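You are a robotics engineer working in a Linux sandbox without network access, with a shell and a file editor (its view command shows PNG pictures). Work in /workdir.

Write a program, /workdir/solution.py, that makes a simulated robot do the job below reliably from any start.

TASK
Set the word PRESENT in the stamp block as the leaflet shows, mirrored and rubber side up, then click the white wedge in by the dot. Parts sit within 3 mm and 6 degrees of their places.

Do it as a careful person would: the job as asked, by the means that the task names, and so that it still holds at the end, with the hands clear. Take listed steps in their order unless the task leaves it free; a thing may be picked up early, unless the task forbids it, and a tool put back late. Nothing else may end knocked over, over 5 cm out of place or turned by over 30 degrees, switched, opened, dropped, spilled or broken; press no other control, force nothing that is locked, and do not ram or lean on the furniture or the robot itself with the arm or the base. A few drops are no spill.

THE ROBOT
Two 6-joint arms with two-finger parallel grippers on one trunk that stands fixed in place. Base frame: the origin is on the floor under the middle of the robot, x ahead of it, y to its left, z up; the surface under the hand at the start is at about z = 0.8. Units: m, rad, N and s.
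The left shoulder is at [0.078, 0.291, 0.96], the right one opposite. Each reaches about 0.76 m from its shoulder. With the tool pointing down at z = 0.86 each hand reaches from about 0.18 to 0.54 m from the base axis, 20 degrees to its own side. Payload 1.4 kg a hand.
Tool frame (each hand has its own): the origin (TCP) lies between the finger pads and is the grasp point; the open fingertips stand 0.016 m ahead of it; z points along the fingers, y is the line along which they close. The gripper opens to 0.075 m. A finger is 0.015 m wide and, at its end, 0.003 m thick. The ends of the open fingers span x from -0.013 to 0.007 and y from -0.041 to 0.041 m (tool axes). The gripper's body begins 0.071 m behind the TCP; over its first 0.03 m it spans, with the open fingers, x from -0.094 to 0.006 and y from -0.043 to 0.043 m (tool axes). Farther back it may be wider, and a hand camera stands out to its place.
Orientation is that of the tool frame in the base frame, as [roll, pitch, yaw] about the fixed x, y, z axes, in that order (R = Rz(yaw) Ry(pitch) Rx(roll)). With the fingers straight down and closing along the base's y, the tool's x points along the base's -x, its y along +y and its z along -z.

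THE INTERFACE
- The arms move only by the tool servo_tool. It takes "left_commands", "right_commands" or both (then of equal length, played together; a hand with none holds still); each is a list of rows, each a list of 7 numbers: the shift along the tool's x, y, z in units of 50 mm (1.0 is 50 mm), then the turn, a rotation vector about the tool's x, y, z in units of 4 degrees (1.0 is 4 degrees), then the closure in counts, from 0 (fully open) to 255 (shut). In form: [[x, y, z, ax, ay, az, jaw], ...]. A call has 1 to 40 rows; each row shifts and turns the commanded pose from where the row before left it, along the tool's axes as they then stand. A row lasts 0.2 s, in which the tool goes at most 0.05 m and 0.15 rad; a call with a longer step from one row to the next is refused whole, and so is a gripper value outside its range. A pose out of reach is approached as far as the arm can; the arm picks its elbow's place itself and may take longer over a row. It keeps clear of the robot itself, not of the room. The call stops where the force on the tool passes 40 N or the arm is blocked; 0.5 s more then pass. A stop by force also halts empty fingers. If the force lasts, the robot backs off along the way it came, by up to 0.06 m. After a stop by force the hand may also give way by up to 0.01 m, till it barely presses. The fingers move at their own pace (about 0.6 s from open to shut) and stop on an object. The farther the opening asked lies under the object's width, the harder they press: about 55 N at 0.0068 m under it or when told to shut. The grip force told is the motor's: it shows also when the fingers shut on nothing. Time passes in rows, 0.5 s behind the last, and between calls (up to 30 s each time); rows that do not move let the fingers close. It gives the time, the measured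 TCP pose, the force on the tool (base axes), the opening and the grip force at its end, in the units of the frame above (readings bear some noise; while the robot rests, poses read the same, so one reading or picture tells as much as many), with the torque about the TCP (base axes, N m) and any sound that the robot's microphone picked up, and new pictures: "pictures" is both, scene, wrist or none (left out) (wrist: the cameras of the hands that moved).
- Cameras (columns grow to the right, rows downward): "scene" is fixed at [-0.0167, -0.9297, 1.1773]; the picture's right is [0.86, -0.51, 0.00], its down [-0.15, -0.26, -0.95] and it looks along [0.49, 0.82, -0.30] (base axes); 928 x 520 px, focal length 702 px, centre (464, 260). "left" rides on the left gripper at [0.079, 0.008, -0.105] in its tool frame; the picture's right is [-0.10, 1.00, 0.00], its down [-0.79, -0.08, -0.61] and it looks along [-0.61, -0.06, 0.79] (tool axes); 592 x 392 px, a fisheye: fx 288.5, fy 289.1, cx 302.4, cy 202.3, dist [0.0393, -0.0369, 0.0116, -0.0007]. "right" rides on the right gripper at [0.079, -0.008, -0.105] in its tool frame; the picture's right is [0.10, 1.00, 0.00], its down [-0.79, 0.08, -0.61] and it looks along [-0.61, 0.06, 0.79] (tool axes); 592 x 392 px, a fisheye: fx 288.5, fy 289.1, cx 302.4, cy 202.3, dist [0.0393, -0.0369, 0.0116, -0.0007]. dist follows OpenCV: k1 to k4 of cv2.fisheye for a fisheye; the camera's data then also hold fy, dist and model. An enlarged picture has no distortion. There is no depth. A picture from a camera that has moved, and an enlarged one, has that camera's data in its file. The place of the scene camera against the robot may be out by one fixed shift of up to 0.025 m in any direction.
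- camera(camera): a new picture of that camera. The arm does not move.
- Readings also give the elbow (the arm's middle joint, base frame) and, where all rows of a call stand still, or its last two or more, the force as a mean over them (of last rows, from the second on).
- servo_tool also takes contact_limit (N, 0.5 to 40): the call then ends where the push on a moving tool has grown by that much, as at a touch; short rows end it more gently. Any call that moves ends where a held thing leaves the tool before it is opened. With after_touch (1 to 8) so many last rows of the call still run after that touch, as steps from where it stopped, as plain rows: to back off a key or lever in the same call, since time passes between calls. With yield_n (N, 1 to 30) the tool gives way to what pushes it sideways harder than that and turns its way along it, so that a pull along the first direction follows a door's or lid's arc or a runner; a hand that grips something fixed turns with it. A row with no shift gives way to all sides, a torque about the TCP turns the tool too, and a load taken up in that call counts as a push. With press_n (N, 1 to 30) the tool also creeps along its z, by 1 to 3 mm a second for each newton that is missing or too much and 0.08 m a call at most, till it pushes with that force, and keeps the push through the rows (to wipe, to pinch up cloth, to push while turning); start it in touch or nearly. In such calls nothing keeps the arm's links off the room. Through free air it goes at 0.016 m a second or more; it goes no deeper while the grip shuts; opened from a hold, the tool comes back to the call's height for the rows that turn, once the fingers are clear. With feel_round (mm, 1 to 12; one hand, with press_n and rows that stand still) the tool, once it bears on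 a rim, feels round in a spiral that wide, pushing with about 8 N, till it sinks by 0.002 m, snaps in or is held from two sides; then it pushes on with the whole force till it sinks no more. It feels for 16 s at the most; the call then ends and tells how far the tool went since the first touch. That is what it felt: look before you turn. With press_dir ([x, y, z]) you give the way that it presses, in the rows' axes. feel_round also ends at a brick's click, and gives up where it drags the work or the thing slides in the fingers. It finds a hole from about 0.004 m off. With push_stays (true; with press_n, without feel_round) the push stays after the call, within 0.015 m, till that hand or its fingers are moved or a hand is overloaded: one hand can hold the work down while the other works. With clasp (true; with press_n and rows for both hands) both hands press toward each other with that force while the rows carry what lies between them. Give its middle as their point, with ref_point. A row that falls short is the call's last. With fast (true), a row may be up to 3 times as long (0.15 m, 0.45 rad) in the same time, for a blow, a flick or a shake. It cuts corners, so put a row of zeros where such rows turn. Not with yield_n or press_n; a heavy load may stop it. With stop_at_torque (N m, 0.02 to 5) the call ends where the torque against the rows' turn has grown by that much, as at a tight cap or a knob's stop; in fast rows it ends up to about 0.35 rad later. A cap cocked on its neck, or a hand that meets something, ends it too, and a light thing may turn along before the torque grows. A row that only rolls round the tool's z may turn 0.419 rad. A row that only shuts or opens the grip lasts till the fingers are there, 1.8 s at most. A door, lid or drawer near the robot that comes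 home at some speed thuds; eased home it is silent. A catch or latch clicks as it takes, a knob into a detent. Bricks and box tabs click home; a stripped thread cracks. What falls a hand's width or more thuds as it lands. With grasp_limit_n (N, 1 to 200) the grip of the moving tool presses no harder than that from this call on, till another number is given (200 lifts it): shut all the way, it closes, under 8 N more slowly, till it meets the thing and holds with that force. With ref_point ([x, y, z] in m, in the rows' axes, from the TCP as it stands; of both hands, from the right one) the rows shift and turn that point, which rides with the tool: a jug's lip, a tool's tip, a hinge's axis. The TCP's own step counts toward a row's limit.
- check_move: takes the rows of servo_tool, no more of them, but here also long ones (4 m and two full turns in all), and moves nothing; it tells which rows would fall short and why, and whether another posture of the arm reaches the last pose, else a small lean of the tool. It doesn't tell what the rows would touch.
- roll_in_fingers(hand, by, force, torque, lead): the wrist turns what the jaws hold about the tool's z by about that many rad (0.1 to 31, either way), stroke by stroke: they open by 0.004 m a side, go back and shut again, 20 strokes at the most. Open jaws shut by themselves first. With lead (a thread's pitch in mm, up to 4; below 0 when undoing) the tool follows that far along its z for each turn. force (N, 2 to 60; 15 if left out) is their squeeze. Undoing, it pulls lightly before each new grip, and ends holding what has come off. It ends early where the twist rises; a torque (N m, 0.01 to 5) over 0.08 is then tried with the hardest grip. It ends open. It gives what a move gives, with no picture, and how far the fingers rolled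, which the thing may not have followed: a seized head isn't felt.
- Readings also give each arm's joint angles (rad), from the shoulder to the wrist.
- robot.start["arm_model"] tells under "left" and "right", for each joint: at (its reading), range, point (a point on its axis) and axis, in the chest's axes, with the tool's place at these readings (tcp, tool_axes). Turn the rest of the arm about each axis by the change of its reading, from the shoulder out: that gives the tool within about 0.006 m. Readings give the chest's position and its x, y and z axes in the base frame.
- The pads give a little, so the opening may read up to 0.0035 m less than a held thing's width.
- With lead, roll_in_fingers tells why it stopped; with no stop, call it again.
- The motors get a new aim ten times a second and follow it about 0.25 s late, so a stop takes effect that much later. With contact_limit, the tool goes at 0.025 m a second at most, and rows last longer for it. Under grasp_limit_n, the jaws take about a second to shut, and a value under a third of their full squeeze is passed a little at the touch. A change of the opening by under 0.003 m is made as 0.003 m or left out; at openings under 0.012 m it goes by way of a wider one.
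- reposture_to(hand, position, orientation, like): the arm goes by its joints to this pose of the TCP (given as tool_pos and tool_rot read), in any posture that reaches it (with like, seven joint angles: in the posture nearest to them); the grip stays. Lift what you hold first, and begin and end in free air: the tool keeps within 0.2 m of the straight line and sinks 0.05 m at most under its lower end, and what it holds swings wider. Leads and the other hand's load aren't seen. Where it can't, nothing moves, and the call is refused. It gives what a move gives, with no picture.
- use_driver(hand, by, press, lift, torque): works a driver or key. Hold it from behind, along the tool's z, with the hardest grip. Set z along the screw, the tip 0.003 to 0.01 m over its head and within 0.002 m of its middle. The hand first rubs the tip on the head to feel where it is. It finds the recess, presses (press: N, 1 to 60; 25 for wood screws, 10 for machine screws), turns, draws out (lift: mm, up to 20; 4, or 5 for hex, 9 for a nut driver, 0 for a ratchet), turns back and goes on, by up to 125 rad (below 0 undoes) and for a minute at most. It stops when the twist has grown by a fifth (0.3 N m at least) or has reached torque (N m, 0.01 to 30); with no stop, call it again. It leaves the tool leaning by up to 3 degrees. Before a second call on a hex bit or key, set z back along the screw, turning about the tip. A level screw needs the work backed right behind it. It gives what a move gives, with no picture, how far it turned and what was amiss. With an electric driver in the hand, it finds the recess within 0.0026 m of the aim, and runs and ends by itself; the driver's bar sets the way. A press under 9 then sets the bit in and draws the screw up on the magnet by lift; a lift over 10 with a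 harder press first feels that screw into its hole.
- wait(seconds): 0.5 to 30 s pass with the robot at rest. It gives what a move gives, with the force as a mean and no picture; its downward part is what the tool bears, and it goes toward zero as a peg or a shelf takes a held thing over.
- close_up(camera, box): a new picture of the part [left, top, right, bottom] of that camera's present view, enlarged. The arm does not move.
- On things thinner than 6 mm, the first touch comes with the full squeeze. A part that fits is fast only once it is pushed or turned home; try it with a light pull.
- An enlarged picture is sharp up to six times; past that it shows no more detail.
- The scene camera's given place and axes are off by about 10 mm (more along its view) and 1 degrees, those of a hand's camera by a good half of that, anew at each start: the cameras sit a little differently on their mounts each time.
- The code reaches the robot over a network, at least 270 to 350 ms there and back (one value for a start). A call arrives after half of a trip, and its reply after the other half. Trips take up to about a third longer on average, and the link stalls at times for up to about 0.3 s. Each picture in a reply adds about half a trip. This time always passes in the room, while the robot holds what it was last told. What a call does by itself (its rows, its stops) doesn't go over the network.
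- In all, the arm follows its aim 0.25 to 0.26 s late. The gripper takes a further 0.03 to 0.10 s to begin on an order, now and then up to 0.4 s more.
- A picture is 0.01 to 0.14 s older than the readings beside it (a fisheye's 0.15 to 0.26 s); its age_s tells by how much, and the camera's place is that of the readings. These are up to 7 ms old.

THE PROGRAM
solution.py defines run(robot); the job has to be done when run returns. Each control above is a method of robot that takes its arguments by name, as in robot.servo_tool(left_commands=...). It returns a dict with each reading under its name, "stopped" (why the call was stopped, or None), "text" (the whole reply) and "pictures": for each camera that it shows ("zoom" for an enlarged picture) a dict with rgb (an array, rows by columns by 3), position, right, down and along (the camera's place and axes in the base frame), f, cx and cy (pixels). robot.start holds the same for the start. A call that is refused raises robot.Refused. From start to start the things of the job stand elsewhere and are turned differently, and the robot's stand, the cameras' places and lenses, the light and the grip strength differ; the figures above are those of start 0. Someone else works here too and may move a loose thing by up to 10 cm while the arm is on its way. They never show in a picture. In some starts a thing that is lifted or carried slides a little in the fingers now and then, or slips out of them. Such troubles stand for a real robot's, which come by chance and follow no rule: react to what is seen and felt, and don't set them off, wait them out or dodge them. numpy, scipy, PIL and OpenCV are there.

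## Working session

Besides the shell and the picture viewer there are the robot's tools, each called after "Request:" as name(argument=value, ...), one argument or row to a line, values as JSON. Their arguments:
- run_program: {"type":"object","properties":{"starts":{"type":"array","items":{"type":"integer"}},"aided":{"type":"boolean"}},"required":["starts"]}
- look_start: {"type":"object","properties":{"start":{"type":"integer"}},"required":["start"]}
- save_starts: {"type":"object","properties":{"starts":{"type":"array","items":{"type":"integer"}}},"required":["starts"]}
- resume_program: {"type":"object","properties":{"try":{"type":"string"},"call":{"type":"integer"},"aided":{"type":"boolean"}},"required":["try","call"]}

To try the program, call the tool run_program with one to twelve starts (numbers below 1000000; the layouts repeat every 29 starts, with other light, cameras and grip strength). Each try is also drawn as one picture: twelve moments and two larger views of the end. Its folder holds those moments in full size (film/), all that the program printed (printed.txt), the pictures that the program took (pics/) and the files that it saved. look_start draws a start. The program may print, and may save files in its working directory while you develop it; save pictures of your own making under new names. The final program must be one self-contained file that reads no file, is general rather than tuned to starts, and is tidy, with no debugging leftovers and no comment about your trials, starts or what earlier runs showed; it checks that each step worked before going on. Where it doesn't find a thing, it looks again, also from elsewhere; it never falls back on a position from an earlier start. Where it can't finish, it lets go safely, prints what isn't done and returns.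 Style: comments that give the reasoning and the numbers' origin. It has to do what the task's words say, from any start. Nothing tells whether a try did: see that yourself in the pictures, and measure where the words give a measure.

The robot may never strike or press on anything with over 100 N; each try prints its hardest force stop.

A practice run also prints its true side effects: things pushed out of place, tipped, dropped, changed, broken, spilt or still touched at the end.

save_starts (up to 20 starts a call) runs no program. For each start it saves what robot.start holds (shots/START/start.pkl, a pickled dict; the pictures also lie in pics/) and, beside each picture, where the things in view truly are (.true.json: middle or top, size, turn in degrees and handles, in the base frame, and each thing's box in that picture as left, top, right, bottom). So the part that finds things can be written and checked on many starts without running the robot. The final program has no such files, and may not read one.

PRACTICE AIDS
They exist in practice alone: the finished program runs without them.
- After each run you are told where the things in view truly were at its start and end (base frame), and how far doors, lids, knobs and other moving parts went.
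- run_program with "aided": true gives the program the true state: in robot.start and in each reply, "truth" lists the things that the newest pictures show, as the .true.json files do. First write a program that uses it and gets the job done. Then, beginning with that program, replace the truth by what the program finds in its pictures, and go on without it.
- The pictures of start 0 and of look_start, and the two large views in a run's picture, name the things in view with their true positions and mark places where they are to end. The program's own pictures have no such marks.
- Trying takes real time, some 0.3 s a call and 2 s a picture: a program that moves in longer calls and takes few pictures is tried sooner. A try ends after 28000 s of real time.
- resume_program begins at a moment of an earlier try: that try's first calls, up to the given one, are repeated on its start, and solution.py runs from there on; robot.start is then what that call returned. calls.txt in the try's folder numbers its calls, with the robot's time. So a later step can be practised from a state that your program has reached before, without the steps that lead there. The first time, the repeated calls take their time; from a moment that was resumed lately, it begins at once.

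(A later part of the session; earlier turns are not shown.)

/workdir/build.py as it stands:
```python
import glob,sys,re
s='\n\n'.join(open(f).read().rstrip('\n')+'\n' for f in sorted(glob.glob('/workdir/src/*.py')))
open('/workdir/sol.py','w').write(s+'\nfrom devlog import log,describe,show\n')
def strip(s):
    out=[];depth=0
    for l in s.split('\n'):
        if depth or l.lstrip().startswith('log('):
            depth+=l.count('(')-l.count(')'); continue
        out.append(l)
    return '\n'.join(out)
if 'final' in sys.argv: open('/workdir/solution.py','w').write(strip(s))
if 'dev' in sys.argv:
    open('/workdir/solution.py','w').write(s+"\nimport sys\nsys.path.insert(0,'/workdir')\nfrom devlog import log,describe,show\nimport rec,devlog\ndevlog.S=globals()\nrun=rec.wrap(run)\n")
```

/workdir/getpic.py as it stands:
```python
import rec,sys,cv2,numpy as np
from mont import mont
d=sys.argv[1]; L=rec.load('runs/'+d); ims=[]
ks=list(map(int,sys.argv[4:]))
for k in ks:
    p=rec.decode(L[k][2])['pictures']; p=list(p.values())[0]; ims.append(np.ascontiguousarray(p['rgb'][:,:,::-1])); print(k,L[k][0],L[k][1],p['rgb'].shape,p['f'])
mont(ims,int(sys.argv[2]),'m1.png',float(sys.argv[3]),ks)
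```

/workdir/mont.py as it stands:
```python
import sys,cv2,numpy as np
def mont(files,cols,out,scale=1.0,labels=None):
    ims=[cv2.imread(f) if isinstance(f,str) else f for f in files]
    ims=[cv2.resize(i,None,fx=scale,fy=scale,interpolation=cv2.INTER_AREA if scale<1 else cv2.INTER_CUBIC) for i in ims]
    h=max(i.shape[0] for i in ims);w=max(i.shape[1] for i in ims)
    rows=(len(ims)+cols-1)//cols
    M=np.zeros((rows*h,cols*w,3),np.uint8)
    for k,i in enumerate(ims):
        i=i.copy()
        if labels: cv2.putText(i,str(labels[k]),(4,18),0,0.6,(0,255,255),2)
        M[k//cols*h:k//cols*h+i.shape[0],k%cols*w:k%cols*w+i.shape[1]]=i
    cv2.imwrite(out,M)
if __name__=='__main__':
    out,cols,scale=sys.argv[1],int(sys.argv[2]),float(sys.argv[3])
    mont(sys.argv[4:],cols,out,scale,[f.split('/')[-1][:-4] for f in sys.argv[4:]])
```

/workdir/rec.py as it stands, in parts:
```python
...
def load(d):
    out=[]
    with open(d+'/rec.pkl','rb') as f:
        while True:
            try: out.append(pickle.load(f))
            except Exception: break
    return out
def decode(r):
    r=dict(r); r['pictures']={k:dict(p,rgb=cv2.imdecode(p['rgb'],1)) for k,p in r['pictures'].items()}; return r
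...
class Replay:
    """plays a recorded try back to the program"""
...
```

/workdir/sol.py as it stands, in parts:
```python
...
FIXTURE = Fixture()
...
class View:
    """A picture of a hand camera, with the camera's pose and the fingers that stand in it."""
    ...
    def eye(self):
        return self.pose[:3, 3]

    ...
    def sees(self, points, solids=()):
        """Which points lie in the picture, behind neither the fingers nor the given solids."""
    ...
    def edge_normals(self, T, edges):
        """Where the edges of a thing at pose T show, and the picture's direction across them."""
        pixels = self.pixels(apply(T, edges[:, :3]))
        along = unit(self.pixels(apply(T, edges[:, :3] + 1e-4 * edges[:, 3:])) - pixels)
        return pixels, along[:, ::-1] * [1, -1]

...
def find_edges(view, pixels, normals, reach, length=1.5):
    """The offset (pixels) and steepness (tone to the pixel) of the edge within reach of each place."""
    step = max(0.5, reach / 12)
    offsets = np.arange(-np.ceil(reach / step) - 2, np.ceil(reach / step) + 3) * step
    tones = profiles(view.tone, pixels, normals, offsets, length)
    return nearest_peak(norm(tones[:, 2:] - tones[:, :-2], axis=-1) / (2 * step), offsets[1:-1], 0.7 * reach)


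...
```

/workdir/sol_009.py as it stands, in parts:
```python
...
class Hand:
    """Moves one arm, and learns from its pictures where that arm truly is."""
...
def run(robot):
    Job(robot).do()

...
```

```bash
cd /workdir && python3 build.py && time python3 u1.py z
```

```text
0 79 wedge  [ 0.9 -0.2  0. ] tilt 90/90 dyaw -32.6 [0.709 0.867] 0.79 [0.7] 0.16s
0 83 wedge  [0.4 0.4 0. ] tilt 90/90 dyaw -65.1 [0.788 0.742] 0.77 [0.73] 0.15s
1 83 wedge BAD [-0.4  0.9  2.1] tilt 175/180 dyaw 1.7 [0.632 0.867] 0.75 [0.72] 0.36s
1 87 wedge BAD [ 1.9 -0.6  0. ] tilt 180/180 dyaw 0.6 [0.657 0.853] 0.76 [0.71] 0.34s
2 79 wedge  [-0.3  0.1  1.6] tilt 104/104 dyaw -0.7 [0.707 0.857] 0.75 [0.66] 0.35s
2 83 wedge  [-0.1  1.3  1.5] tilt 103/104 dyaw 0.7 [0.549 0.838] 0.66 [0.63] 0.34s
7 45 S  [-0.5  0.3 -0.1] tilt 90/90 dyaw -0.3 [0.532 0.851] 0.69 [0.68] 0.19s
7 49 S  [-0.1 -1.8 -0.4] tilt 90/90 dyaw 179.5 [0.696 0.874] 0.78 [0.78] 0.18s
7 53 E BAD [ 0.1  2.3 -0.1] tilt 0/0 dyaw -0.6 [0.469 0.816] 0.64 [0.58] 0.45s
7 61 P BAD [ 0.6  2.1 -0.1] tilt 0/0 dyaw 0.0 [0.588 0.937] 0.76 [0.59] 0.19s
7 65 wedge  [ 0.9  0.7 -0.5] tilt 57/55 dyaw 0.5 [0.716 0.84 ] 0.75 [0.69] 0.34s
11 75 N BAD [ 3.5 -0.4 -2.2] tilt 4/0 dyaw -0.5 [0.694 0.943] 0.82 [0.66] 0.55s
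11 83 S BAD [ 0.6 -2.  -0.1] tilt 0/0 dyaw -0.5 [0.788 0.928] 0.86 [0.84] 0.53s
11 87 wedge  [-0.7  1.   0. ] tilt 90/90 dyaw -83.2 [0.752 0.837] 0.79 [0.69] 0.16s
17 75 N BAD [ 3.7  0.5 -1.8] tilt 22/21 dyaw -0.5 [0.783 0.921] 0.82 [0.56] 0.50s
17 79 N  [ 1.5  0.1 -0.9] tilt 23/21 dyaw 1.2 [0.761 0.925] 0.81 [0.64] 0.50s
17 87 S  [-0.2 -0.9  0.2] tilt 4/0 dyaw -0.3 [0.824 0.963] 0.89 [0.87] 0.52s
17 91 wedge BAD [-1.6  0.4  1.6] tilt 124/125 dyaw -0.1 [0.769 0.833] 0.77 [0.77] 0.37s
17 95 wedge  [-0.  -0.1  0.4] tilt 124/125 dyaw 0.2 [0.785 0.848] 0.79 [0.76] 0.36s
real	0m19.632s
user	0m19.217s
sys	0m0.591s
```

```bash
cd /workdir && cat runs/009_start4/log.txt | cut -c1-170 | grep -v settle | grep -v "  place" | head -120
```

```text
[11 13] leaflet [-0.012 -0.487] 1.332577331583058
[11 13]   adopt T 0.61 (-34.2 -136.3 -12.0) yaw -81 tilt 0
[11 13]   adopt E 0.67 (-14.3 199.3 -12.0) yaw -28 tilt 0
[11 13]   adopt S 0.58 (-106.3 -156.9 -12.0) yaw 75 tilt 0
[11 13]   adopt E 0.63 (-52.0 -26.3 -12.0) yaw 5 tilt 0
[11 13]   adopt R 0.71 (-131.3 81.2 -12.0) yaw -44 tilt 0
[11 13]   adopt P 0.66 (-34.3 134.5 -12.0) yaw -100 tilt 0
[11 13]   adopt wedge 0.51 (-92.7 188.5 -13.0) yaw -170 tilt 90
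[11 13]   adopt L 0.63 (-91.0 -0.5 -12.0) yaw -95 tilt 0
[11 13]   adopt A 0.62 (-88.8 189.6 -12.0) yaw -79 tilt 0
[13 20]   gone A [-0.089  0.19  -0.012]
[16 26]   adopt T 0.73 (-34.9 -135.2 -12.0) yaw -80 tilt 0
[16 26]   adopt S 0.71 (-108.6 -156.1 -12.0) yaw -106 tilt 0
[16 26]   adopt A 0.54 (-91.0 193.4 -12.0) yaw 11 tilt 0
[18 28]   adopt T 0.70 (-35.1 -134.8 -12.1) yaw -82 tilt 0
[18 28]   adopt E 0.71 (-53.0 -25.7 -12.1) yaw -1 tilt 0
[18 28]   adopt L 0.64 (-92.1 0.2 -12.0) yaw 86 tilt 0
[18 28]   adopt N 0.58 (72.8 -160.8 -12.0) yaw 140 tilt 0
[19 28] inspect T right 0.79 rival 0.69 (-34.8 -134.6 -12.1) yaw -82 tilt 0 
[19 28] plan T 0.23 right [ 0. -1.  0.] tilt 15
[21 35]   adopt N 0.80 (72.0 -159.6 -11.9) yaw 141 tilt 3
[21 35]   adopt S 0.74 (-108.6 -155.9 -12.2) yaw -106 tilt 0
[22 35] check T 0.80 1.0 
[26 38] check T 0.73 0.7 
[29 43] grip T 21.1 of 22.0 40.7
[32 44] load T 0.68 [-4.8  0.2  1.5 -0.5 83.4  1.9] (-37.0 -132.4 17.2) yaw -83 tilt 5 
[32 44] destination 0.35 True (0.0 54.6 5.5) yaw -90 tilt 0
[34 48]   adopt E 0.78 (-53.1 -23.2 -12.1) yaw 1 tilt 0
[34 48]   adopt E 0.69 (-15.3 205.3 -12.1) yaw -25 tilt 0
[35 48] load T 0.73 [  0.7   0.1  -3.6  -1.4 530.3   8.4] (-3.9 43.6 33.1) yaw -90 tilt 31 
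[38 53]   adopt E 0.73 (-54.1 -24.4 -12.4) yaw 0 tilt 0
[38 53]   adopt R 0.68 (-127.1 75.0 -12.2) yaw -45 tilt 180
[39 53] load T 0.71 [   0.1   -0.    -0.8   -1.1 -241.5    1.7] (-2.3 55.5 16.1) yaw -90 tilt 14 
[39 53] over [-2.4  3.7  1.5] [13.6  0.7  0.1]
[42 57]   adopt L 0.71 (-94.2 2.8 -12.0) yaw -95 tilt 0
[42 57]   adopt A 0.61 (-87.8 185.8 -12.0) yaw 103 tilt 180
[43 57] load T 0.76 [-0.4 -0.   0.5  2.  -2.3 -0.9] (1.3 54.6 14.3) yaw -90 tilt 0 
[43 57] over [ 1.3  0.1 -0.7] [ 0.3 -0.  -0.1]
[48 61] load T 0.74 [ 0.6  0.  -0.9  4.   1.6 -5.2] (-0.7 53.1 14.9) yaw -90 tilt 0 
[48 61] over [-0.7 -1.5 -0.1] [-0.1 -0.4  0.2]
[51 64] load T 0.74 [  -1.8   -0.     1.9    5.  -291.8   -5. ] (-0.5 60.5 9.3) yaw -90 tilt 17 
[51 64] down [-0.5  9.4  4.3] [16.6 -0.1 -0. ] [-2.2, -1.4, 3.3]
[54 67] load T 0.67 [ 2.   0.  -5.4 -3.7 32.1  3.8] (0.1 52.0 17.7) yaw -90 tilt 2 
[54 67] over [ 0.  -3.   2.7] [-1.7  0.4  0.2]
[58 70] load T 0.67 [  3.6   0.   -2.2  -2.1 100.3   1.1] (-0.7 49.5 14.7) yaw -90 tilt 6 
[58 70] over [-0.7 -6.3 -0.2] [-5.9  0.1 -0.2]
[63 75] load T 0.73 [  -0.4    0.     0.4    1.3 -342.8   -1.5] (-0.7 57.9 15.2) yaw -90 tilt 20 
[63 75] over [-0.8  7.4  0.9] [19.8  0.1  0.1]
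[68 80] load T 0.67 [  2.5   0.1  -1.2  -0.8 520.8   9.5] (2.4 49.1 20.4) yaw -91 tilt 29 
[68 80] over [  2.5 -11.4   6.9] [-29.3  -0.5  -0.7]
[73 86] load T 0.68 [ -1.9  -0.1   4.5  -3.6 112.3   8.1] (4.7 57.1 12.7) yaw -91 tilt 6 
[73 86] down [4.8 1.3 7.3] [-5.6 -0.5 -0.8] [-2.5, -3.0, 7.6]
[79 92] load T 0.71 [  -0.6    0.     0.2   -0.8 -234.1   -3.4] (-4.3 57.3 13.3) yaw -89 tilt 13 
[79 92] over [-4.4  5.5 -1.4] [13.3  0.6  0.6]
[83 95] load T 0.75 [ -0.5  -0.   -1.2  -1.5 -65.1  -5.5] (0.7 56.4 16.6) yaw -90 tilt 4 
[83 95] over [0.7 2.6 1.6] [ 3.6 -0.1  0.5]
[88 99] load T 0.70 [  0.7  -0.4   4.1   0.7 492.5  -4.9] (-0.3 50.7 12.1) yaw -90 tilt 28 
[88 99] over [-0.2 -9.6 -1.5] [-28.2  -0.3   0. ]
[92 103] load T 0.70 [  -4.7    0.2    4.9    1.8 -341.6   -1.9] (-1.0 65.9 17.7) yaw -90 tilt 20 
[92 103] over [-1.  15.3  3.4] [19.5  0.1  0. ]
[97 108] load T 0.71 [ 0.6  0.1 -0.9  0.2  3.3  2.9] (1.4 56.9 11.0) yaw -90 tilt 1 
[97 108] down [1.5 2.5 5.5] [ 0.8 -0.5  0.2] [-3.7, -0.7, 0.8]
[100 111] load T 0.76 [ 0.3  0.  -0.4  0.9 -0.2  0. ] (0.5 54.3 14.7) yaw -90 tilt 0 
[100 111] over [ 0.5 -0.3 -0.3] [-0.1 -0.1 -0. ]
[105 116] load T 0.73 [-0.3 -0.   0.5  0.  -3.2  0.3] (2.7 57.4 10.8) yaw -90 tilt 1 
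[105 116] down [2.8 2.9 5.3] [ 0.7 -0.6 -0.3] [3.1, 0.5, 8.1]
[105 116] SETBACK the T does not go into the slot
[108 121]   adopt S 0.77 (-108.5 -156.9 -12.2) yaw -105 tilt 0
[109 121] load T 0.81 [   0.6    0.     1.3    3.5 -253.2   -6.7] (-110.0 -76.1 10.3) yaw -90 tilt 14 
[114 128]   adopt T 0.76 (-109.1 -72.8 -12.1) yaw -83 tilt 0
[115 128] inspect T right 0.87 rival 0.77 (-109.3 -72.5 -12.3) yaw -83 tilt 0 
[115 128] plan T 0.10 left [0. 1. 0.] tilt 15
[119 138] check T 0.82 0.9 
[122 142]   adopt L 0.74 (-92.1 -0.4 -12.3) yaw 84 tilt 0
[123 142] check T 0.80 0.4 
[126 147] grip T 21.1 of 22.0 41.4
[129 148] load T 0.72 [-2.4  0.1  0.4 -4.8 28.   0.7] (-108.2 -74.9 19.6) yaw -84 tilt 1 
[129 148] destination 0.21 True (0.0 54.6 5.5) yaw -90 tilt 0
[131 152]   adopt P 0.76 (-35.4 134.7 -12.1) yaw -99 tilt 0
[132 152] load T 0.81 [-2.1 -0.1  1.7 -1.3 55.9  0.6] (2.1 55.9 35.1) yaw -90 tilt 3 
[136 155] load T 0.75 [-0.8 -0.   1.1  2.9  9.3 -2.2] (-0.8 51.0 15.6) yaw -90 tilt 0 
[136 155] over [-0.9 -3.6  0.6] [ 0.4  0.1 -0.3]
[139 157] load T 0.75 [-0.4  0.3  0.4  0.8  3.6  1.6] (0.4 54.6 13.7) yaw -90 tilt 0 
[139 157] over [ 0.4  0.1 -1.3] [ 0.4 -0.1 -0.2]
[142 160] load T 0.76 [ -0.3  -0.2   0.7  -3.5 -15.8   0.9] (0.2 53.7 6.2) yaw -90 tilt 1 
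[142 160] down [ 0.2 -1.1  0.7] [-0.9 -0.2 -0.1] [3.2, -3.8, -0.2]
[145 162] load T 0.68 [ -4.4   0.3   1.1   2.7 574.3  -0.1] (0.5 63.3 2.5) yaw -91 tilt 32 
[145 162] slid [ 0.5 10.1 -7.7] [2.3, -4.8, -0.2]
[151 174] inspect N right 0.86 rival 0.69 (72.1 -160.0 -12.1) yaw -39 tilt 0 
[151 174] plan N 0.11 right [0. 1. 0.] tilt 15
[154 179] check N 0.83 1.2 
[158 182] check N 0.77 0.8 
[160 186] grip N 21.1 of 22.0 42.8
[163 188] load N 0.67 [ -4.2   0.    5.2  -1.5 110.3  -1.3] (74.2 -163.6 11.4) yaw -39 tilt 6 
[163 188] destination 0.18 True (0.0 35.1 5.5) yaw 90 tilt 0
[166 194] load N 0.70 [-0.1  0.   0.3 -1.4 -2.5 -0.4] (1.2 36.4 35.3) yaw 90 tilt 0 
[171 198] load N 0.69 [ 0.1 -0.  -0.1 -1.   2.7  0.3] (0.3 35.9 16.5) yaw 90 tilt 0 
[171 198] over [0.4 0.7 1.5] [-0.1 -0.1  0.1]
[176 203] load N 0.70 [ 1.9  0.1 -2.6 -0.   9.  -1.9] (0.8 33.2 16.6) yaw 90 tilt 1 
[176 203] down [ 0.9 -1.9 11.1] [-0.1 -0.6  0.2] [0.9, -0.3, 11.7]
[182 208] load N 0.71 [ 0.2  0.  -3.6  1.5 46.6 -0.7] (-0.0 32.6 19.9) yaw 90 tilt 3 
[182 208] over [ 0.  -3.1  4.9] [-2.8 -0.1 -0. ]
[187 212] load N 0.70 [  0.1  -0.    3.   -2.1 -57.8   0.9] (0.5 36.0 17.1) yaw 90 tilt 3 
[187 212] over [0.5 1.6 2.1] [ 3.2 -0.  -0.1]
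[192 217] load N 0.70 [-0.3  0.  -3.   1.2 57.2  1. ] (0.7 34.2 19.9) yaw 90 tilt 3 
[192 217] over [ 0.7 -1.5  4.9] [-2.9 -0.1 -0.1]
[197 221] load N 0.69 [  0.1  -0.    3.1  -1.1 -56.5   1.7] (0.7 37.3 17.2) yaw 90 tilt 3 
[197 221] over [0.8 2.9 2.2] [ 3.3 -0.4  0.1]
[202 225] load N 0.68 [  1.4  -0.   -1.3  -2.7 -69.9   0. ] (1.1 37.5 18.1) yaw 90 tilt 5 
[202 225] down [ 1.2  3.4 12.6] [ 5.  -0.4  0. ] [-5.6, -3.9, 8.2]
[208 230] load N 0.69 [ -0.   -0.1  -0.1  -3.5 -12.9   2.9] (1.3 37.1 18.6) yaw 90 tilt 1 
[208 230] over [1.3 2.2 3.6] [ 1.3 -0.  -0. ]
[213 234] load N 0.71 [ 0.1  0.2 -1.4  5.6 34.8 -4.7] (1.1 35.8 19.9) yaw 90 tilt 2 
[213 234] over [1.3 0.3 4.9] [-1.5 -0.8  0.1]
[218 239] load N 0.68 [  0.4  -0.1   0.1  -0.7 209.3  -0.3] (1.5 33.0 19.1) yaw 90 tilt 12 
[218 239] over [ 1.6 -4.5  4.4] [-11.6  -0.4  -0.1]
[223 244] load N 0.72 [  -1.3    0.     1.4    0.5 -136.3    4. ] (1.8 40.1 17.5) yaw 90 tilt 8 
[223 244] over [1.9 6.7 2.6] [ 7.9 -0.3 -0.3]
[228 248] load N 0.69 [ -2.5  -0.    3.9   1.4 -19.5  -3.7] (2.2 44.6 15.3) yaw 90 tilt 3 
[228 248] down [ 2.4 10.1  9.8] [ 2.8 -0.9  0.5] [-4.2, -3.1, 8.2]
```

```bash
cd /workdir && python3 getpic.py 009_start4 4 0.6 25 26 31 32 42 43 50 51 125 126 138 139 2>&1 | tail -2; python3 -c "
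import rec
L=rec.load('runs/009_start4')
for n in (26,32,43): 
    r=rec.decode(L[n][2]); p=list(r['pictures'].values())[0]; print(L[n][0],L[n][1],p['rgb'].shape,p['f'])
"
```

```text
                                         ~~~~~~~~~~~~~~~~^^^
IndexError: list index out of range
close_up {'camera': 'right', 'box': [242, 121, 362, 241]} (592, 592, 3) 1371.7
close_up {'camera': 'right', 'box': [239, 118, 361, 240]} (592, 592, 3) 1346.6
close_up {'camera': 'right', 'box': [239, 113, 363, 237]} (592, 592, 3) 1318.5
```

View /workdir/m1.png

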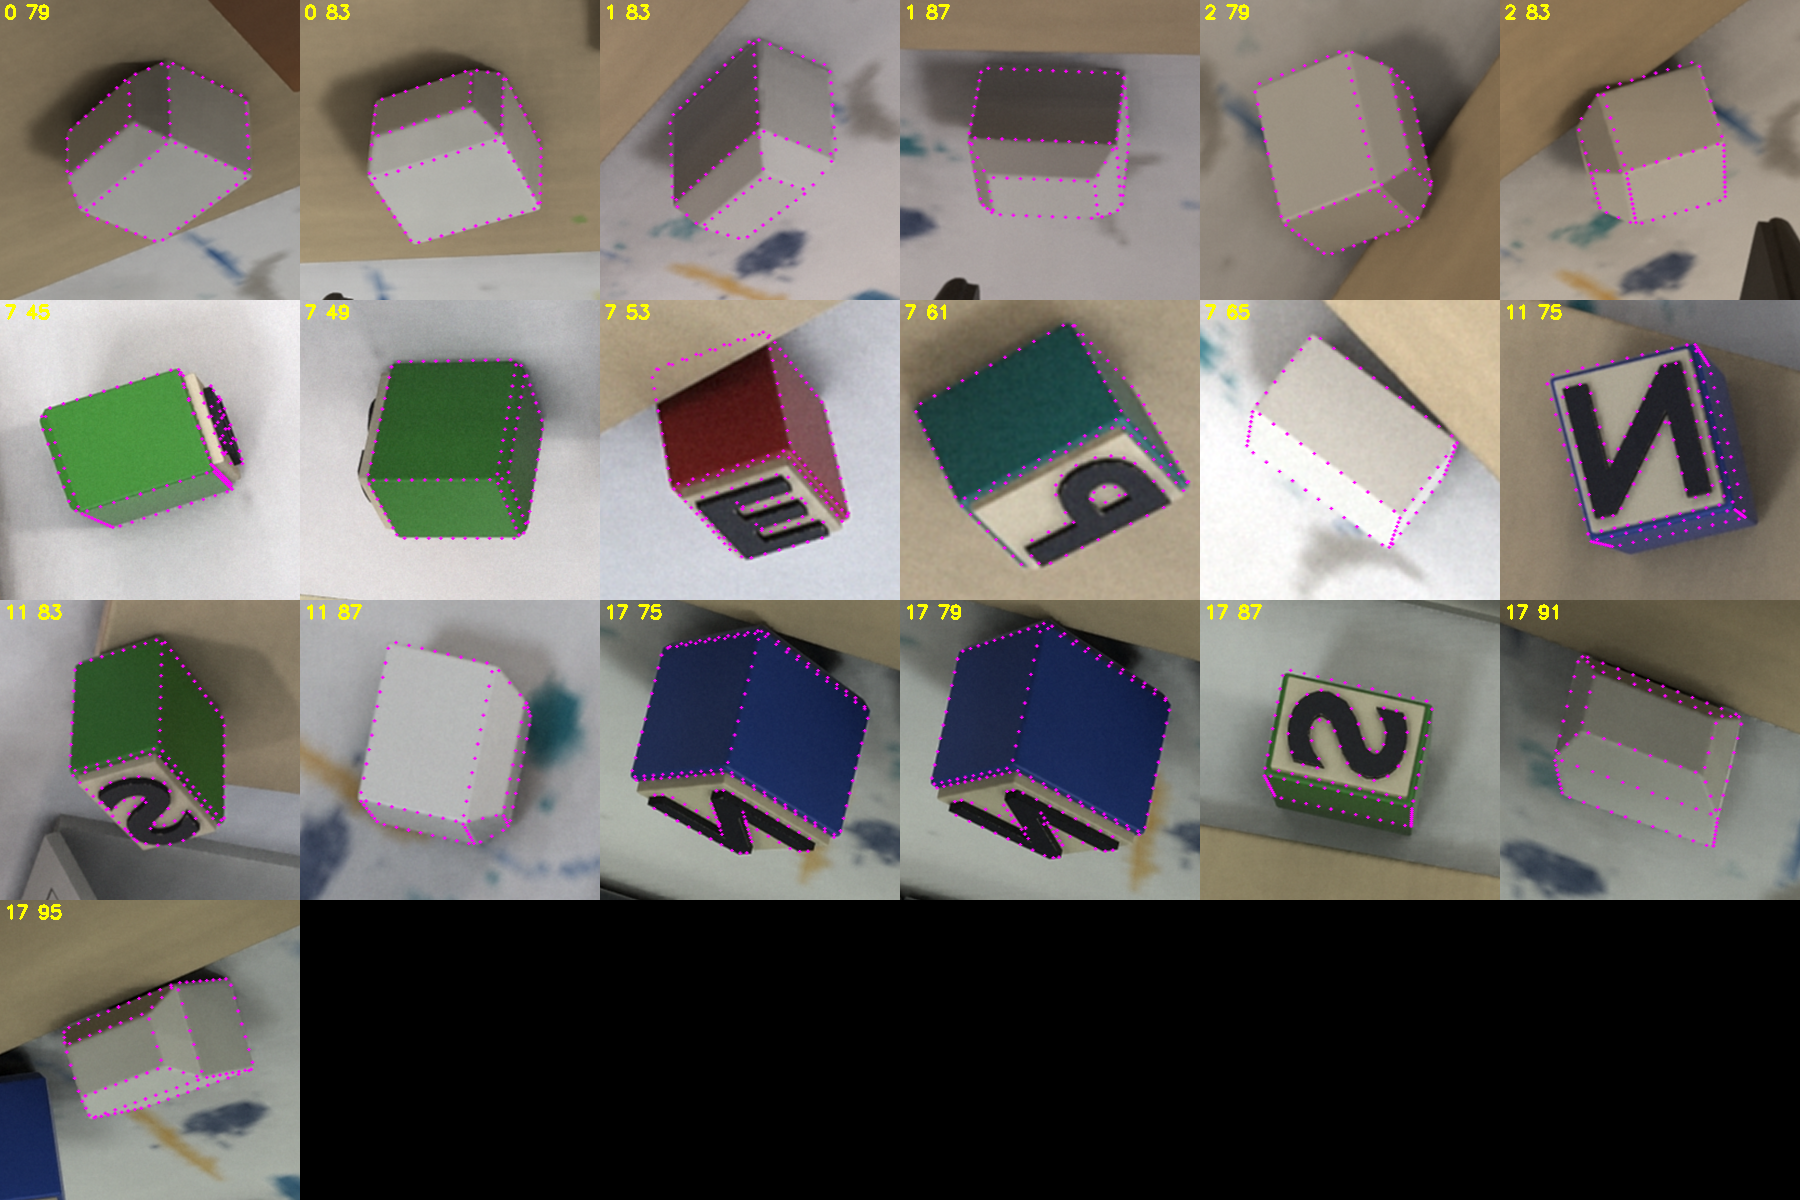

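```bash
cd /workdir && python3 getpic.py 009_start4 4 0.7 25 26 31 32 42 43 50 51 122 123 138 139 2>&1 | tail -2
```

```text
138 camera {'camera': 'left'} (392, 592, 3) 288.5
139 close_up {'camera': 'left', 'box': [250, 127, 358, 235]} (592, 592, 3) 1533.7
```

View /workdir/m1.png

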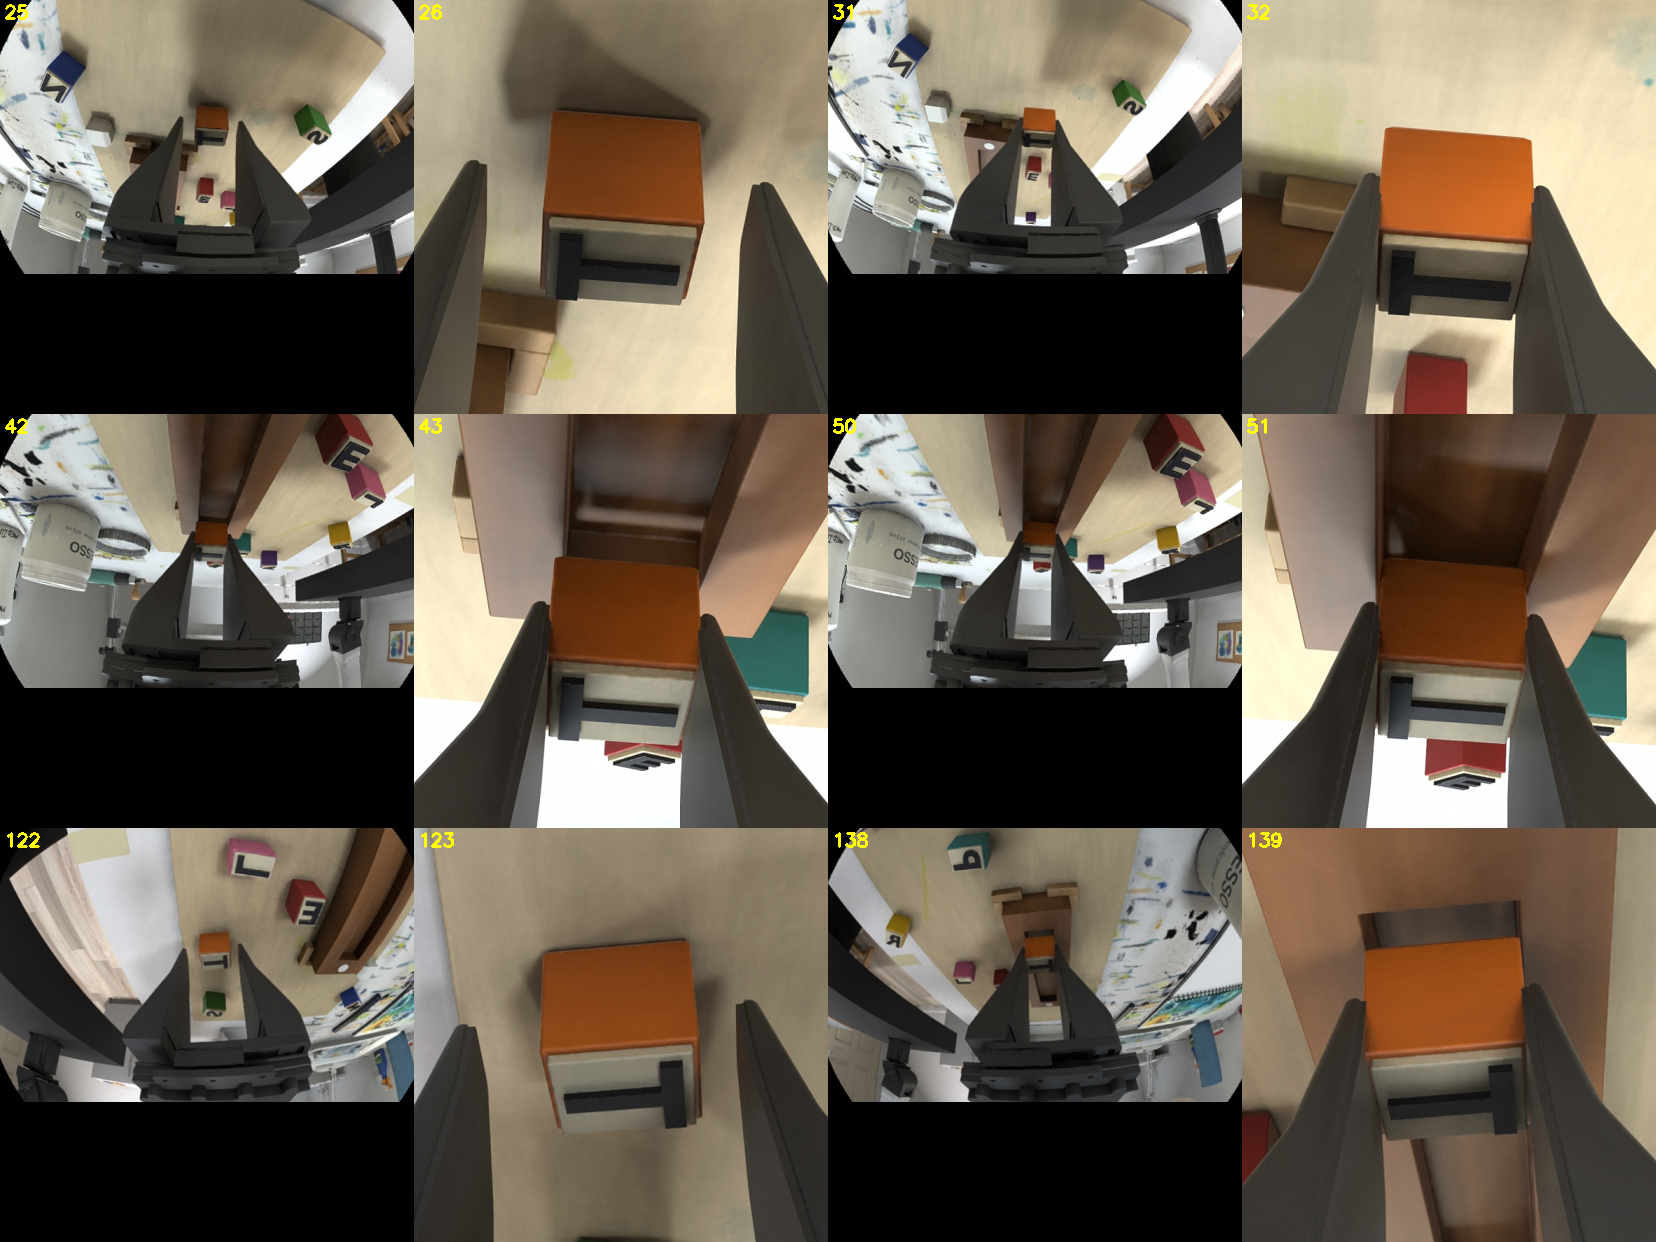

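```bash
cd /workdir && grep "  place" runs/009_start9/log.txt | awk '{print $1,$4,$6,$7}' | awk '$3<0.8' | tr '\n' ';' ; echo; grep "  place" runs/009_start4/log.txt | awk '{print $1,$4,$6,$7}' | awk '$3<0.8' | tr '\n' ';'; echo;  grep -c "  place" runs/009_start*/log.txt; grep "  place" runs/009_start4/log.txt | head -50; cat replay.py
```

```text
[15 left 0.70 [;[18 right 0.76 rough;[20 right 0.77 [-1.4;[23 right 0.77 rough;[27 right 0.70 [0.4;[32 right 0.77 [-0.5;[35 right 0.71 [;[42 right 0.67 rough;[46 left 0.71 rough;[62 left 0.53 rough;[66 left 0.41 rough;[72 right 0.78 [-0.8;[75 right 0.72 [;[77 right 0.75 [;[90 right 0.70 [-0.4;[93 right 0.66 rough;[97 left 0.63 rough;[103 right 0.74 [0.4;[109 right 0.67 rough;[112 right 0.69 rough;[116 right 0.75 [-0.8;[123 right 0.70 [;[126 right 0.65 rough;[133 right 0.73 [-1.;[156 left 0.76 [;[217 right 0.75 [-0.1;[220 right 0.51 rough;[224 right 0.44 rough;[230 right 0.51 rough;[251 left 0.28 rough;[257 left 0.31 rough;[262 left 0.77 [;[657 right 0.70 [-1.1;[666 left 0.73 [-0.7;[670 right 0.73 [-0.;[673 right 0.77 [;[676 right 0.78 [-1.3;[680 right 0.76 [-0.5;[687 right 0.75 [-0.7;[702 right 0.70 [-1.6;[705 right 0.75 [;[708 right 0.76 [;[711 right 0.72 [;[714 right 0.68 rough;[722 right 0.75 [-1.7;[725 right 0.46 rough;[728 right 0.49 rough;[732 right 0.49 rough;[737 right 0.53 rough;[740 right 0.71 [;[745 right 0.69 [;[749 right 0.66 rough;[751 right 0.66 rough;[753 right 0.70 [;[756 right 0.79 [;[759 right 0.74 [;[764 right 0.74 [-1.1;[788 left 0.73 [;[798 left 0.67 rough;[807 right 0.76 [-0.4;[961 right 0.76 [-1.4;[971 right 0.67 rough;[974 right 0.55 rough;[978 right 0.49 rough;[982 right 0.57 rough;[985 right 0.69 [;[992 right 0.67 rough;[997 right 0.67 rough;[1002 right 0.68 [;[1007 right 0.65 rough;[1012 right 0.66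 rough;[1018 right 0.67 rough;[1023 right 0.66 rough;[1028 right 0.67 rough;[1033 right 0.68 rough;[1038 right 0.67 rough;[1044 right 0.67 rough;[1049 right 0.70 [;[1054 right 0.68 [;[1059 right 0.68 [;[1064 right 0.67 rough;[1070 right 0.66 rough;[1075 right 0.67 rough;[1080 right 0.66 rough;[1085 right 0.66 rough;[1090 right 0.66 rough;[1094 right 0.65 rough;[1100 right 0.71 [-0.6;[1113 right 0.79 [-1.5;[1116 right 0.77 [-0.7;[1120 right 0.70 [;[1125 right 0.76 [-0.9;[1128 right 0.73 [-0.3;[1135 right 0.72 [-0.5;[1140 right 0.72 [;[1145 right 0.75 [-0.;[1150 right 0.76 [;[1155 right 0.74 [;[1161 right 0.74 [;[1166 right 0.77 [;[1171 right 0.73 [-0.5;[1176 right 0.73 [-0.5;[1181 right 0.70 [;[1187 right 0.74 [;[1192 right 0.72 [-0.2;[1196 right 0.58 rough;[1201 right 0.66 rough;[1206 right 0.77 [;[1212 right 0.68 [-0.4;[1217 right 0.65 rough;[1222 right 0.70 [-0.8;[1227 right 0.65 rough;[1232 right 0.75 rough;

runs/009_start4/log.txt:136
runs/009_start9/log.txt:261
[10 13]   place left share 0.95 rough [ 15.6   1.8  -3.7  25.7 -47.  -31.7]
[11 13]   place right share 0.93 rough [ 10.1  18.1   2.   -5.9  19.7 -14.2]
[13 20]   place left share 0.94  [ 3.7 -1.4  4.3  4.8 -4.8 -1.9]
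[16 26]   place right share 0.93 rough [-1.1  0.3 -1.1 -3.9 -7.1 -3.8]
[18 28]   place right share 0.96  [-0.  -2.2 -1.3  1.2  3.8  5.1]
[21 35]   place right share 0.90  [-0.7 -0.9 -0.1  2.  -4.4  0.3]
[25 38]   place right share 0.89  [-0.3  0.4  0.2  3.  -1.3  0.5]
[31 44]   place right share 0.95  [-1.6  0.4 -0.5 -0.5 -1.  -4.4]
[34 48]   place right share 0.87  [-0.4  1.  -1.8  0.7 -6.2 -0.9]
[38 53]   place right share 0.84  [-1.4 -1.8 -0.1  5.  -3.9 -0.8]
[42 57]   place right share 0.87  [-1.2  1.1  0.6 -1.4 -1.9 -0.9]
[47 61]   place right share 0.87  [-0.8 -0.8 -0.4  1.1 -0.8  0.2]
[50 64]   place right share 0.86  [ 0.3  0.3  0.7 -0.8 -1.4  0.8]
[53 67]   place right share 0.92  [-0.3  0.6 -0.4 -0.3 -0.4  1.5]
[57 70]   place right share 0.93  [-0.4 -0.6 -0.6 -0.1 -3.6  1.3]
[62 75]   place right share 0.93  [-0.3 -0.8  0.1  0.8 -0.7  0.2]
[67 80]   place right share 0.94  [ 0.   0.1 -0.  -0.8  0.4  2.5]
[72 86]   place right share 0.89  [-0.3  1.   1.1 -4.9 -1.2 -0.7]
[78 92]   place right share 0.84  [-1.1 -1.2 -0.2  1.8 -0.3 -1.2]
[82 95]   place right share 0.89  [-0.6  0.5 -0.5 -1.6 -2.2 -0.8]
[87 99]   place right share 0.92  [-0.3 -0.1 -0.2 -0.3  0.4 -0.6]
[91 103]   place right share 0.83  [-1.5 -0.9 -0.6  2.2 -1.2 -2. ]
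[96 108]   place right share 0.87  [ 0.3 -0.7  0.7  0.9  3.9  2.5]
[99 111]   place right share 0.88  [-0.8  0.3  0.  -2.2 -2.4 -1. ]
[104 116]   place right share 0.91  [ 0.3  0.4  0.6 -2.2  0.2 -0.1]
[108 121]   place right share 0.89  [-0.5 -0.7 -0.2 -2.2  1.6  3.1]
[114 128]   place right share 0.97  [-0.7  0.2 -0.2 -5.7  3.4  0.2]
[118 138]   place left share 0.93  [ 0.4 -4.2 -1.5  9.1 -8.6 -4.2]
[122 142]   place left share 0.96  [ 1.4  0.4 -0.3  0.7 -1.7 -3.3]
[128 148]   place left share 0.94  [-0.6  0.8 -1.2 -1.9 -2.7 -1. ]
[131 152]   place left share 0.93  [-0.6  0.5  0.4 -3.6 -5.1  5.7]
[135 155]   place left share 0.91  [ 2.5  1.1  0.  -2.8 -1.6 -3.4]
[138 157]   place left share 0.92  [-0.2  0.4 -1.1 -1.2 -2.2  0.3]
[141 160]   place left share 0.91  [ 0.3 -0.1  0.  -0.7 -0.6  0.2]
[144 162]   place left share 0.93  [ 0.8  0.4 -0.1 -1.1  1.6 -0.4]
[150 174]   place right share 0.89  [-0.4 -0.7  0.4  1.4  5.9 -3. ]
[153 179]   place right share 0.95  [-2.  -0.7 -1.6  1.6 -3.3  2.1]
[157 182]   place right share 1.00  [ 0.2 -0.3  0.8  3.5 -1.2  0.4]
[162 188]   place right share 0.96  [-0.2  0.1 -0.1  0.  -1.1 -0.8]
[165 194]   place right share 0.91  [-0.4  0.4 -0.3 -2.5 -3.1 -4. ]
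[170 198]   place right share 0.96  [ 0.   0.   0.4 -1.5 -0.   0.1]
[175 203]   place right share 0.93  [ 0.4 -0.5  1.1  0.9  0.6  0.7]
[181 208]   place right share 0.92  [-0.2  0.2 -0.3 -1.9 -0.9 -0.9]
[186 212]   place right share 0.93  [-0.2  0.5  0.1 -1.5 -0.6 -0.5]
[191 217]   place right share 0.94  [-0.2 -0.2  0.1  0.7  1.3 -0.8]
[196 221]   place right share 0.94  [ 0.1 -0.4  0.4 -0.8 -0.8  1.2]
[201 225]   place right share 0.96  [ 0.4  0.   1.2  1.   3.8 -1.3]
[207 230]   place right share 0.96  [-0.1 -0.3 -0.4 -1.3 -0.3  0.8]
[212 234]   place right share 0.94  [-0.  -0.3  0.2  0.9  0.3  1.8]
[217 239]   place right share 0.97  [ 0.1  0.3  0.3 -0.5  0.2 -1.4]
import sys,os,rec,devlog,shutil,sol
d='/workdir/runs/'+sys.argv[1]; devlog.DIR[0]=d+'/dbg2'; shutil.rmtree(devlog.DIR[0],ignore_errors=True)
r=rec.Replay(d,int(sys.argv[2]) if len(sys.argv)>2 else 10**9)
try: sol.run(r)
except r.End as e: print('END',e)
```

```bash
cd /workdir && cat mont.py && cat > v1.py <<'E'
import sys,rec,devlog,pickle,numpy as np
import sol_009 as s
devlog.QUIET[0]=True
out=[]
orig=s.Hand.place
def place(h,view,solids):
    st=dict(errors=h.errors.copy(),cov=h.covariance.copy(),pictured=h.pictured,joints=h.joints,base=h.base,mount=h.mount,side=h.side,opening=h.opening)
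    ok=orig(h,view,solids)
    out.append(dict(n=rec.NOW[0],st=st,pose=view.pose,solids=solids,ok=ok,fingers=view.fingers)); return ok
s.Hand.place=place
r=rec.Replay('runs/'+sys.argv[1],int(sys.argv[2]))
try: s.run(r)
except r.End as e: print('END',e)
pickle.dump(out,open('places_%s.pkl'%sys.argv[1],'wb')); print(len(out))
import resource; print(resource.getrusage(0).ru_maxrss/1e3)
E
time python3 v1.py 009_start9 1000; time python3 v1.py 009_start4 1000
```

```text
import sys,cv2,numpy as np
def mont(files,cols,out,scale=1.0,labels=None):
    ims=[cv2.imread(f) if isinstance(f,str) else f for f in files]
    ims=[cv2.resize(i,None,fx=scale,fy=scale,interpolation=cv2.INTER_AREA if scale<1 else cv2.INTER_CUBIC) for i in ims]
    h=max(i.shape[0] for i in ims);w=max(i.shape[1] for i in ims)
    rows=(len(ims)+cols-1)//cols
    M=np.zeros((rows*h,cols*w,3),np.uint8)
    for k,i in enumerate(ims):
        i=i.copy()
        if labels: cv2.putText(i,str(labels[k]),(4,18),0,0.6,(0,255,255),2)
        M[k//cols*h:k//cols*h+i.shape[0],k%cols*w:k%cols*w+i.shape[1]]=i
    cv2.imwrite(out,M)
if __name__=='__main__':
    out,cols,scale=sys.argv[1],int(sys.argv[2]),float(sys.argv[3])
    mont(sys.argv[4:],cols,out,scale,[f.split('/')[-1][:-4] for f in sys.argv[4:]])
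END end
214
589.044
real	1m11.468s
user	1m28.014s
sys	0m1.966s
Traceback (most recent call last):
  File "/workdir/v1.py", line 12, in <module>
    try: s.run(r)
         ~~~~~^^^
  File "/workdir/sol_009.py", line 1770, in run
    Job(robot).do()
    ~~~~~~~~~~~~~^^
  File "/workdir/sol_009.py", line 1764, in do
    self.set_part(part)
    ~~~~~~~~~~~~~^^^^^^
  File "/workdir/sol_009.py", line 1720, in set_part
    raise Setback(f"the {part.name} could not be set")
sol_009.Setback: the wedge could not be set

real	0m42.304s
user	0m48.099s
sys	0m0.844s
```

```bash
cd /workdir && sed -i 's/except r.End as e/except (r.End,s.Setback) as e/' v1.py && python3 v1.py 009_start4 1000 && cat > v2.py <<'E'
import sys,pickle,rec
from sol import *
from mont import mont
run=sys.argv[1]; P={p['n']:p for p in pickle.load(open('places_%s.pkl'%run,'rb'))}; L=rec.load('runs/'+run)
ims=[]
for n in map(int,sys.argv[2:]):
    p=P[n]; V=View(list(rec.decode(L[n][2])['pictures'].values())[0],p['pose'],p['fingers'])
    ok=V.sees(FIXTURE.edges[:,:3],p['solids']); e=FIXTURE.edges[ok]; px,nm=V.edge_normals(np.eye(4),e); off,st=find_edges(V,px,nm,3)
    im=cv2.resize(V.rgb.astype(np.uint8)[:,:,::-1],None,fx=1.5,fy=1.5,interpolation=cv2.INTER_CUBIC)
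    for u,o,s in zip(px,off,st):
        cv2.circle(im,tuple(int((a+.5)*1.5*16-8) for a in u),18,(0,255,0) if abs(o)<1 and s>.19 else (0,0,255) if s>.19 else (255,0,0),-1,cv2.LINE_AA,4)
    ims.append(im); print(n,V.grain)
mont(ims,2,'m1.png',1,sys.argv[2:])
E
python3 v2.py 009_start9 42 66 224 251 725 978
```

```text
END the wedge could not be set
136
482.52
42 0.09485736
66 0.043561213
224 0.0789065
251 0.072402634
725 0.06808724
978 0.061881244
```

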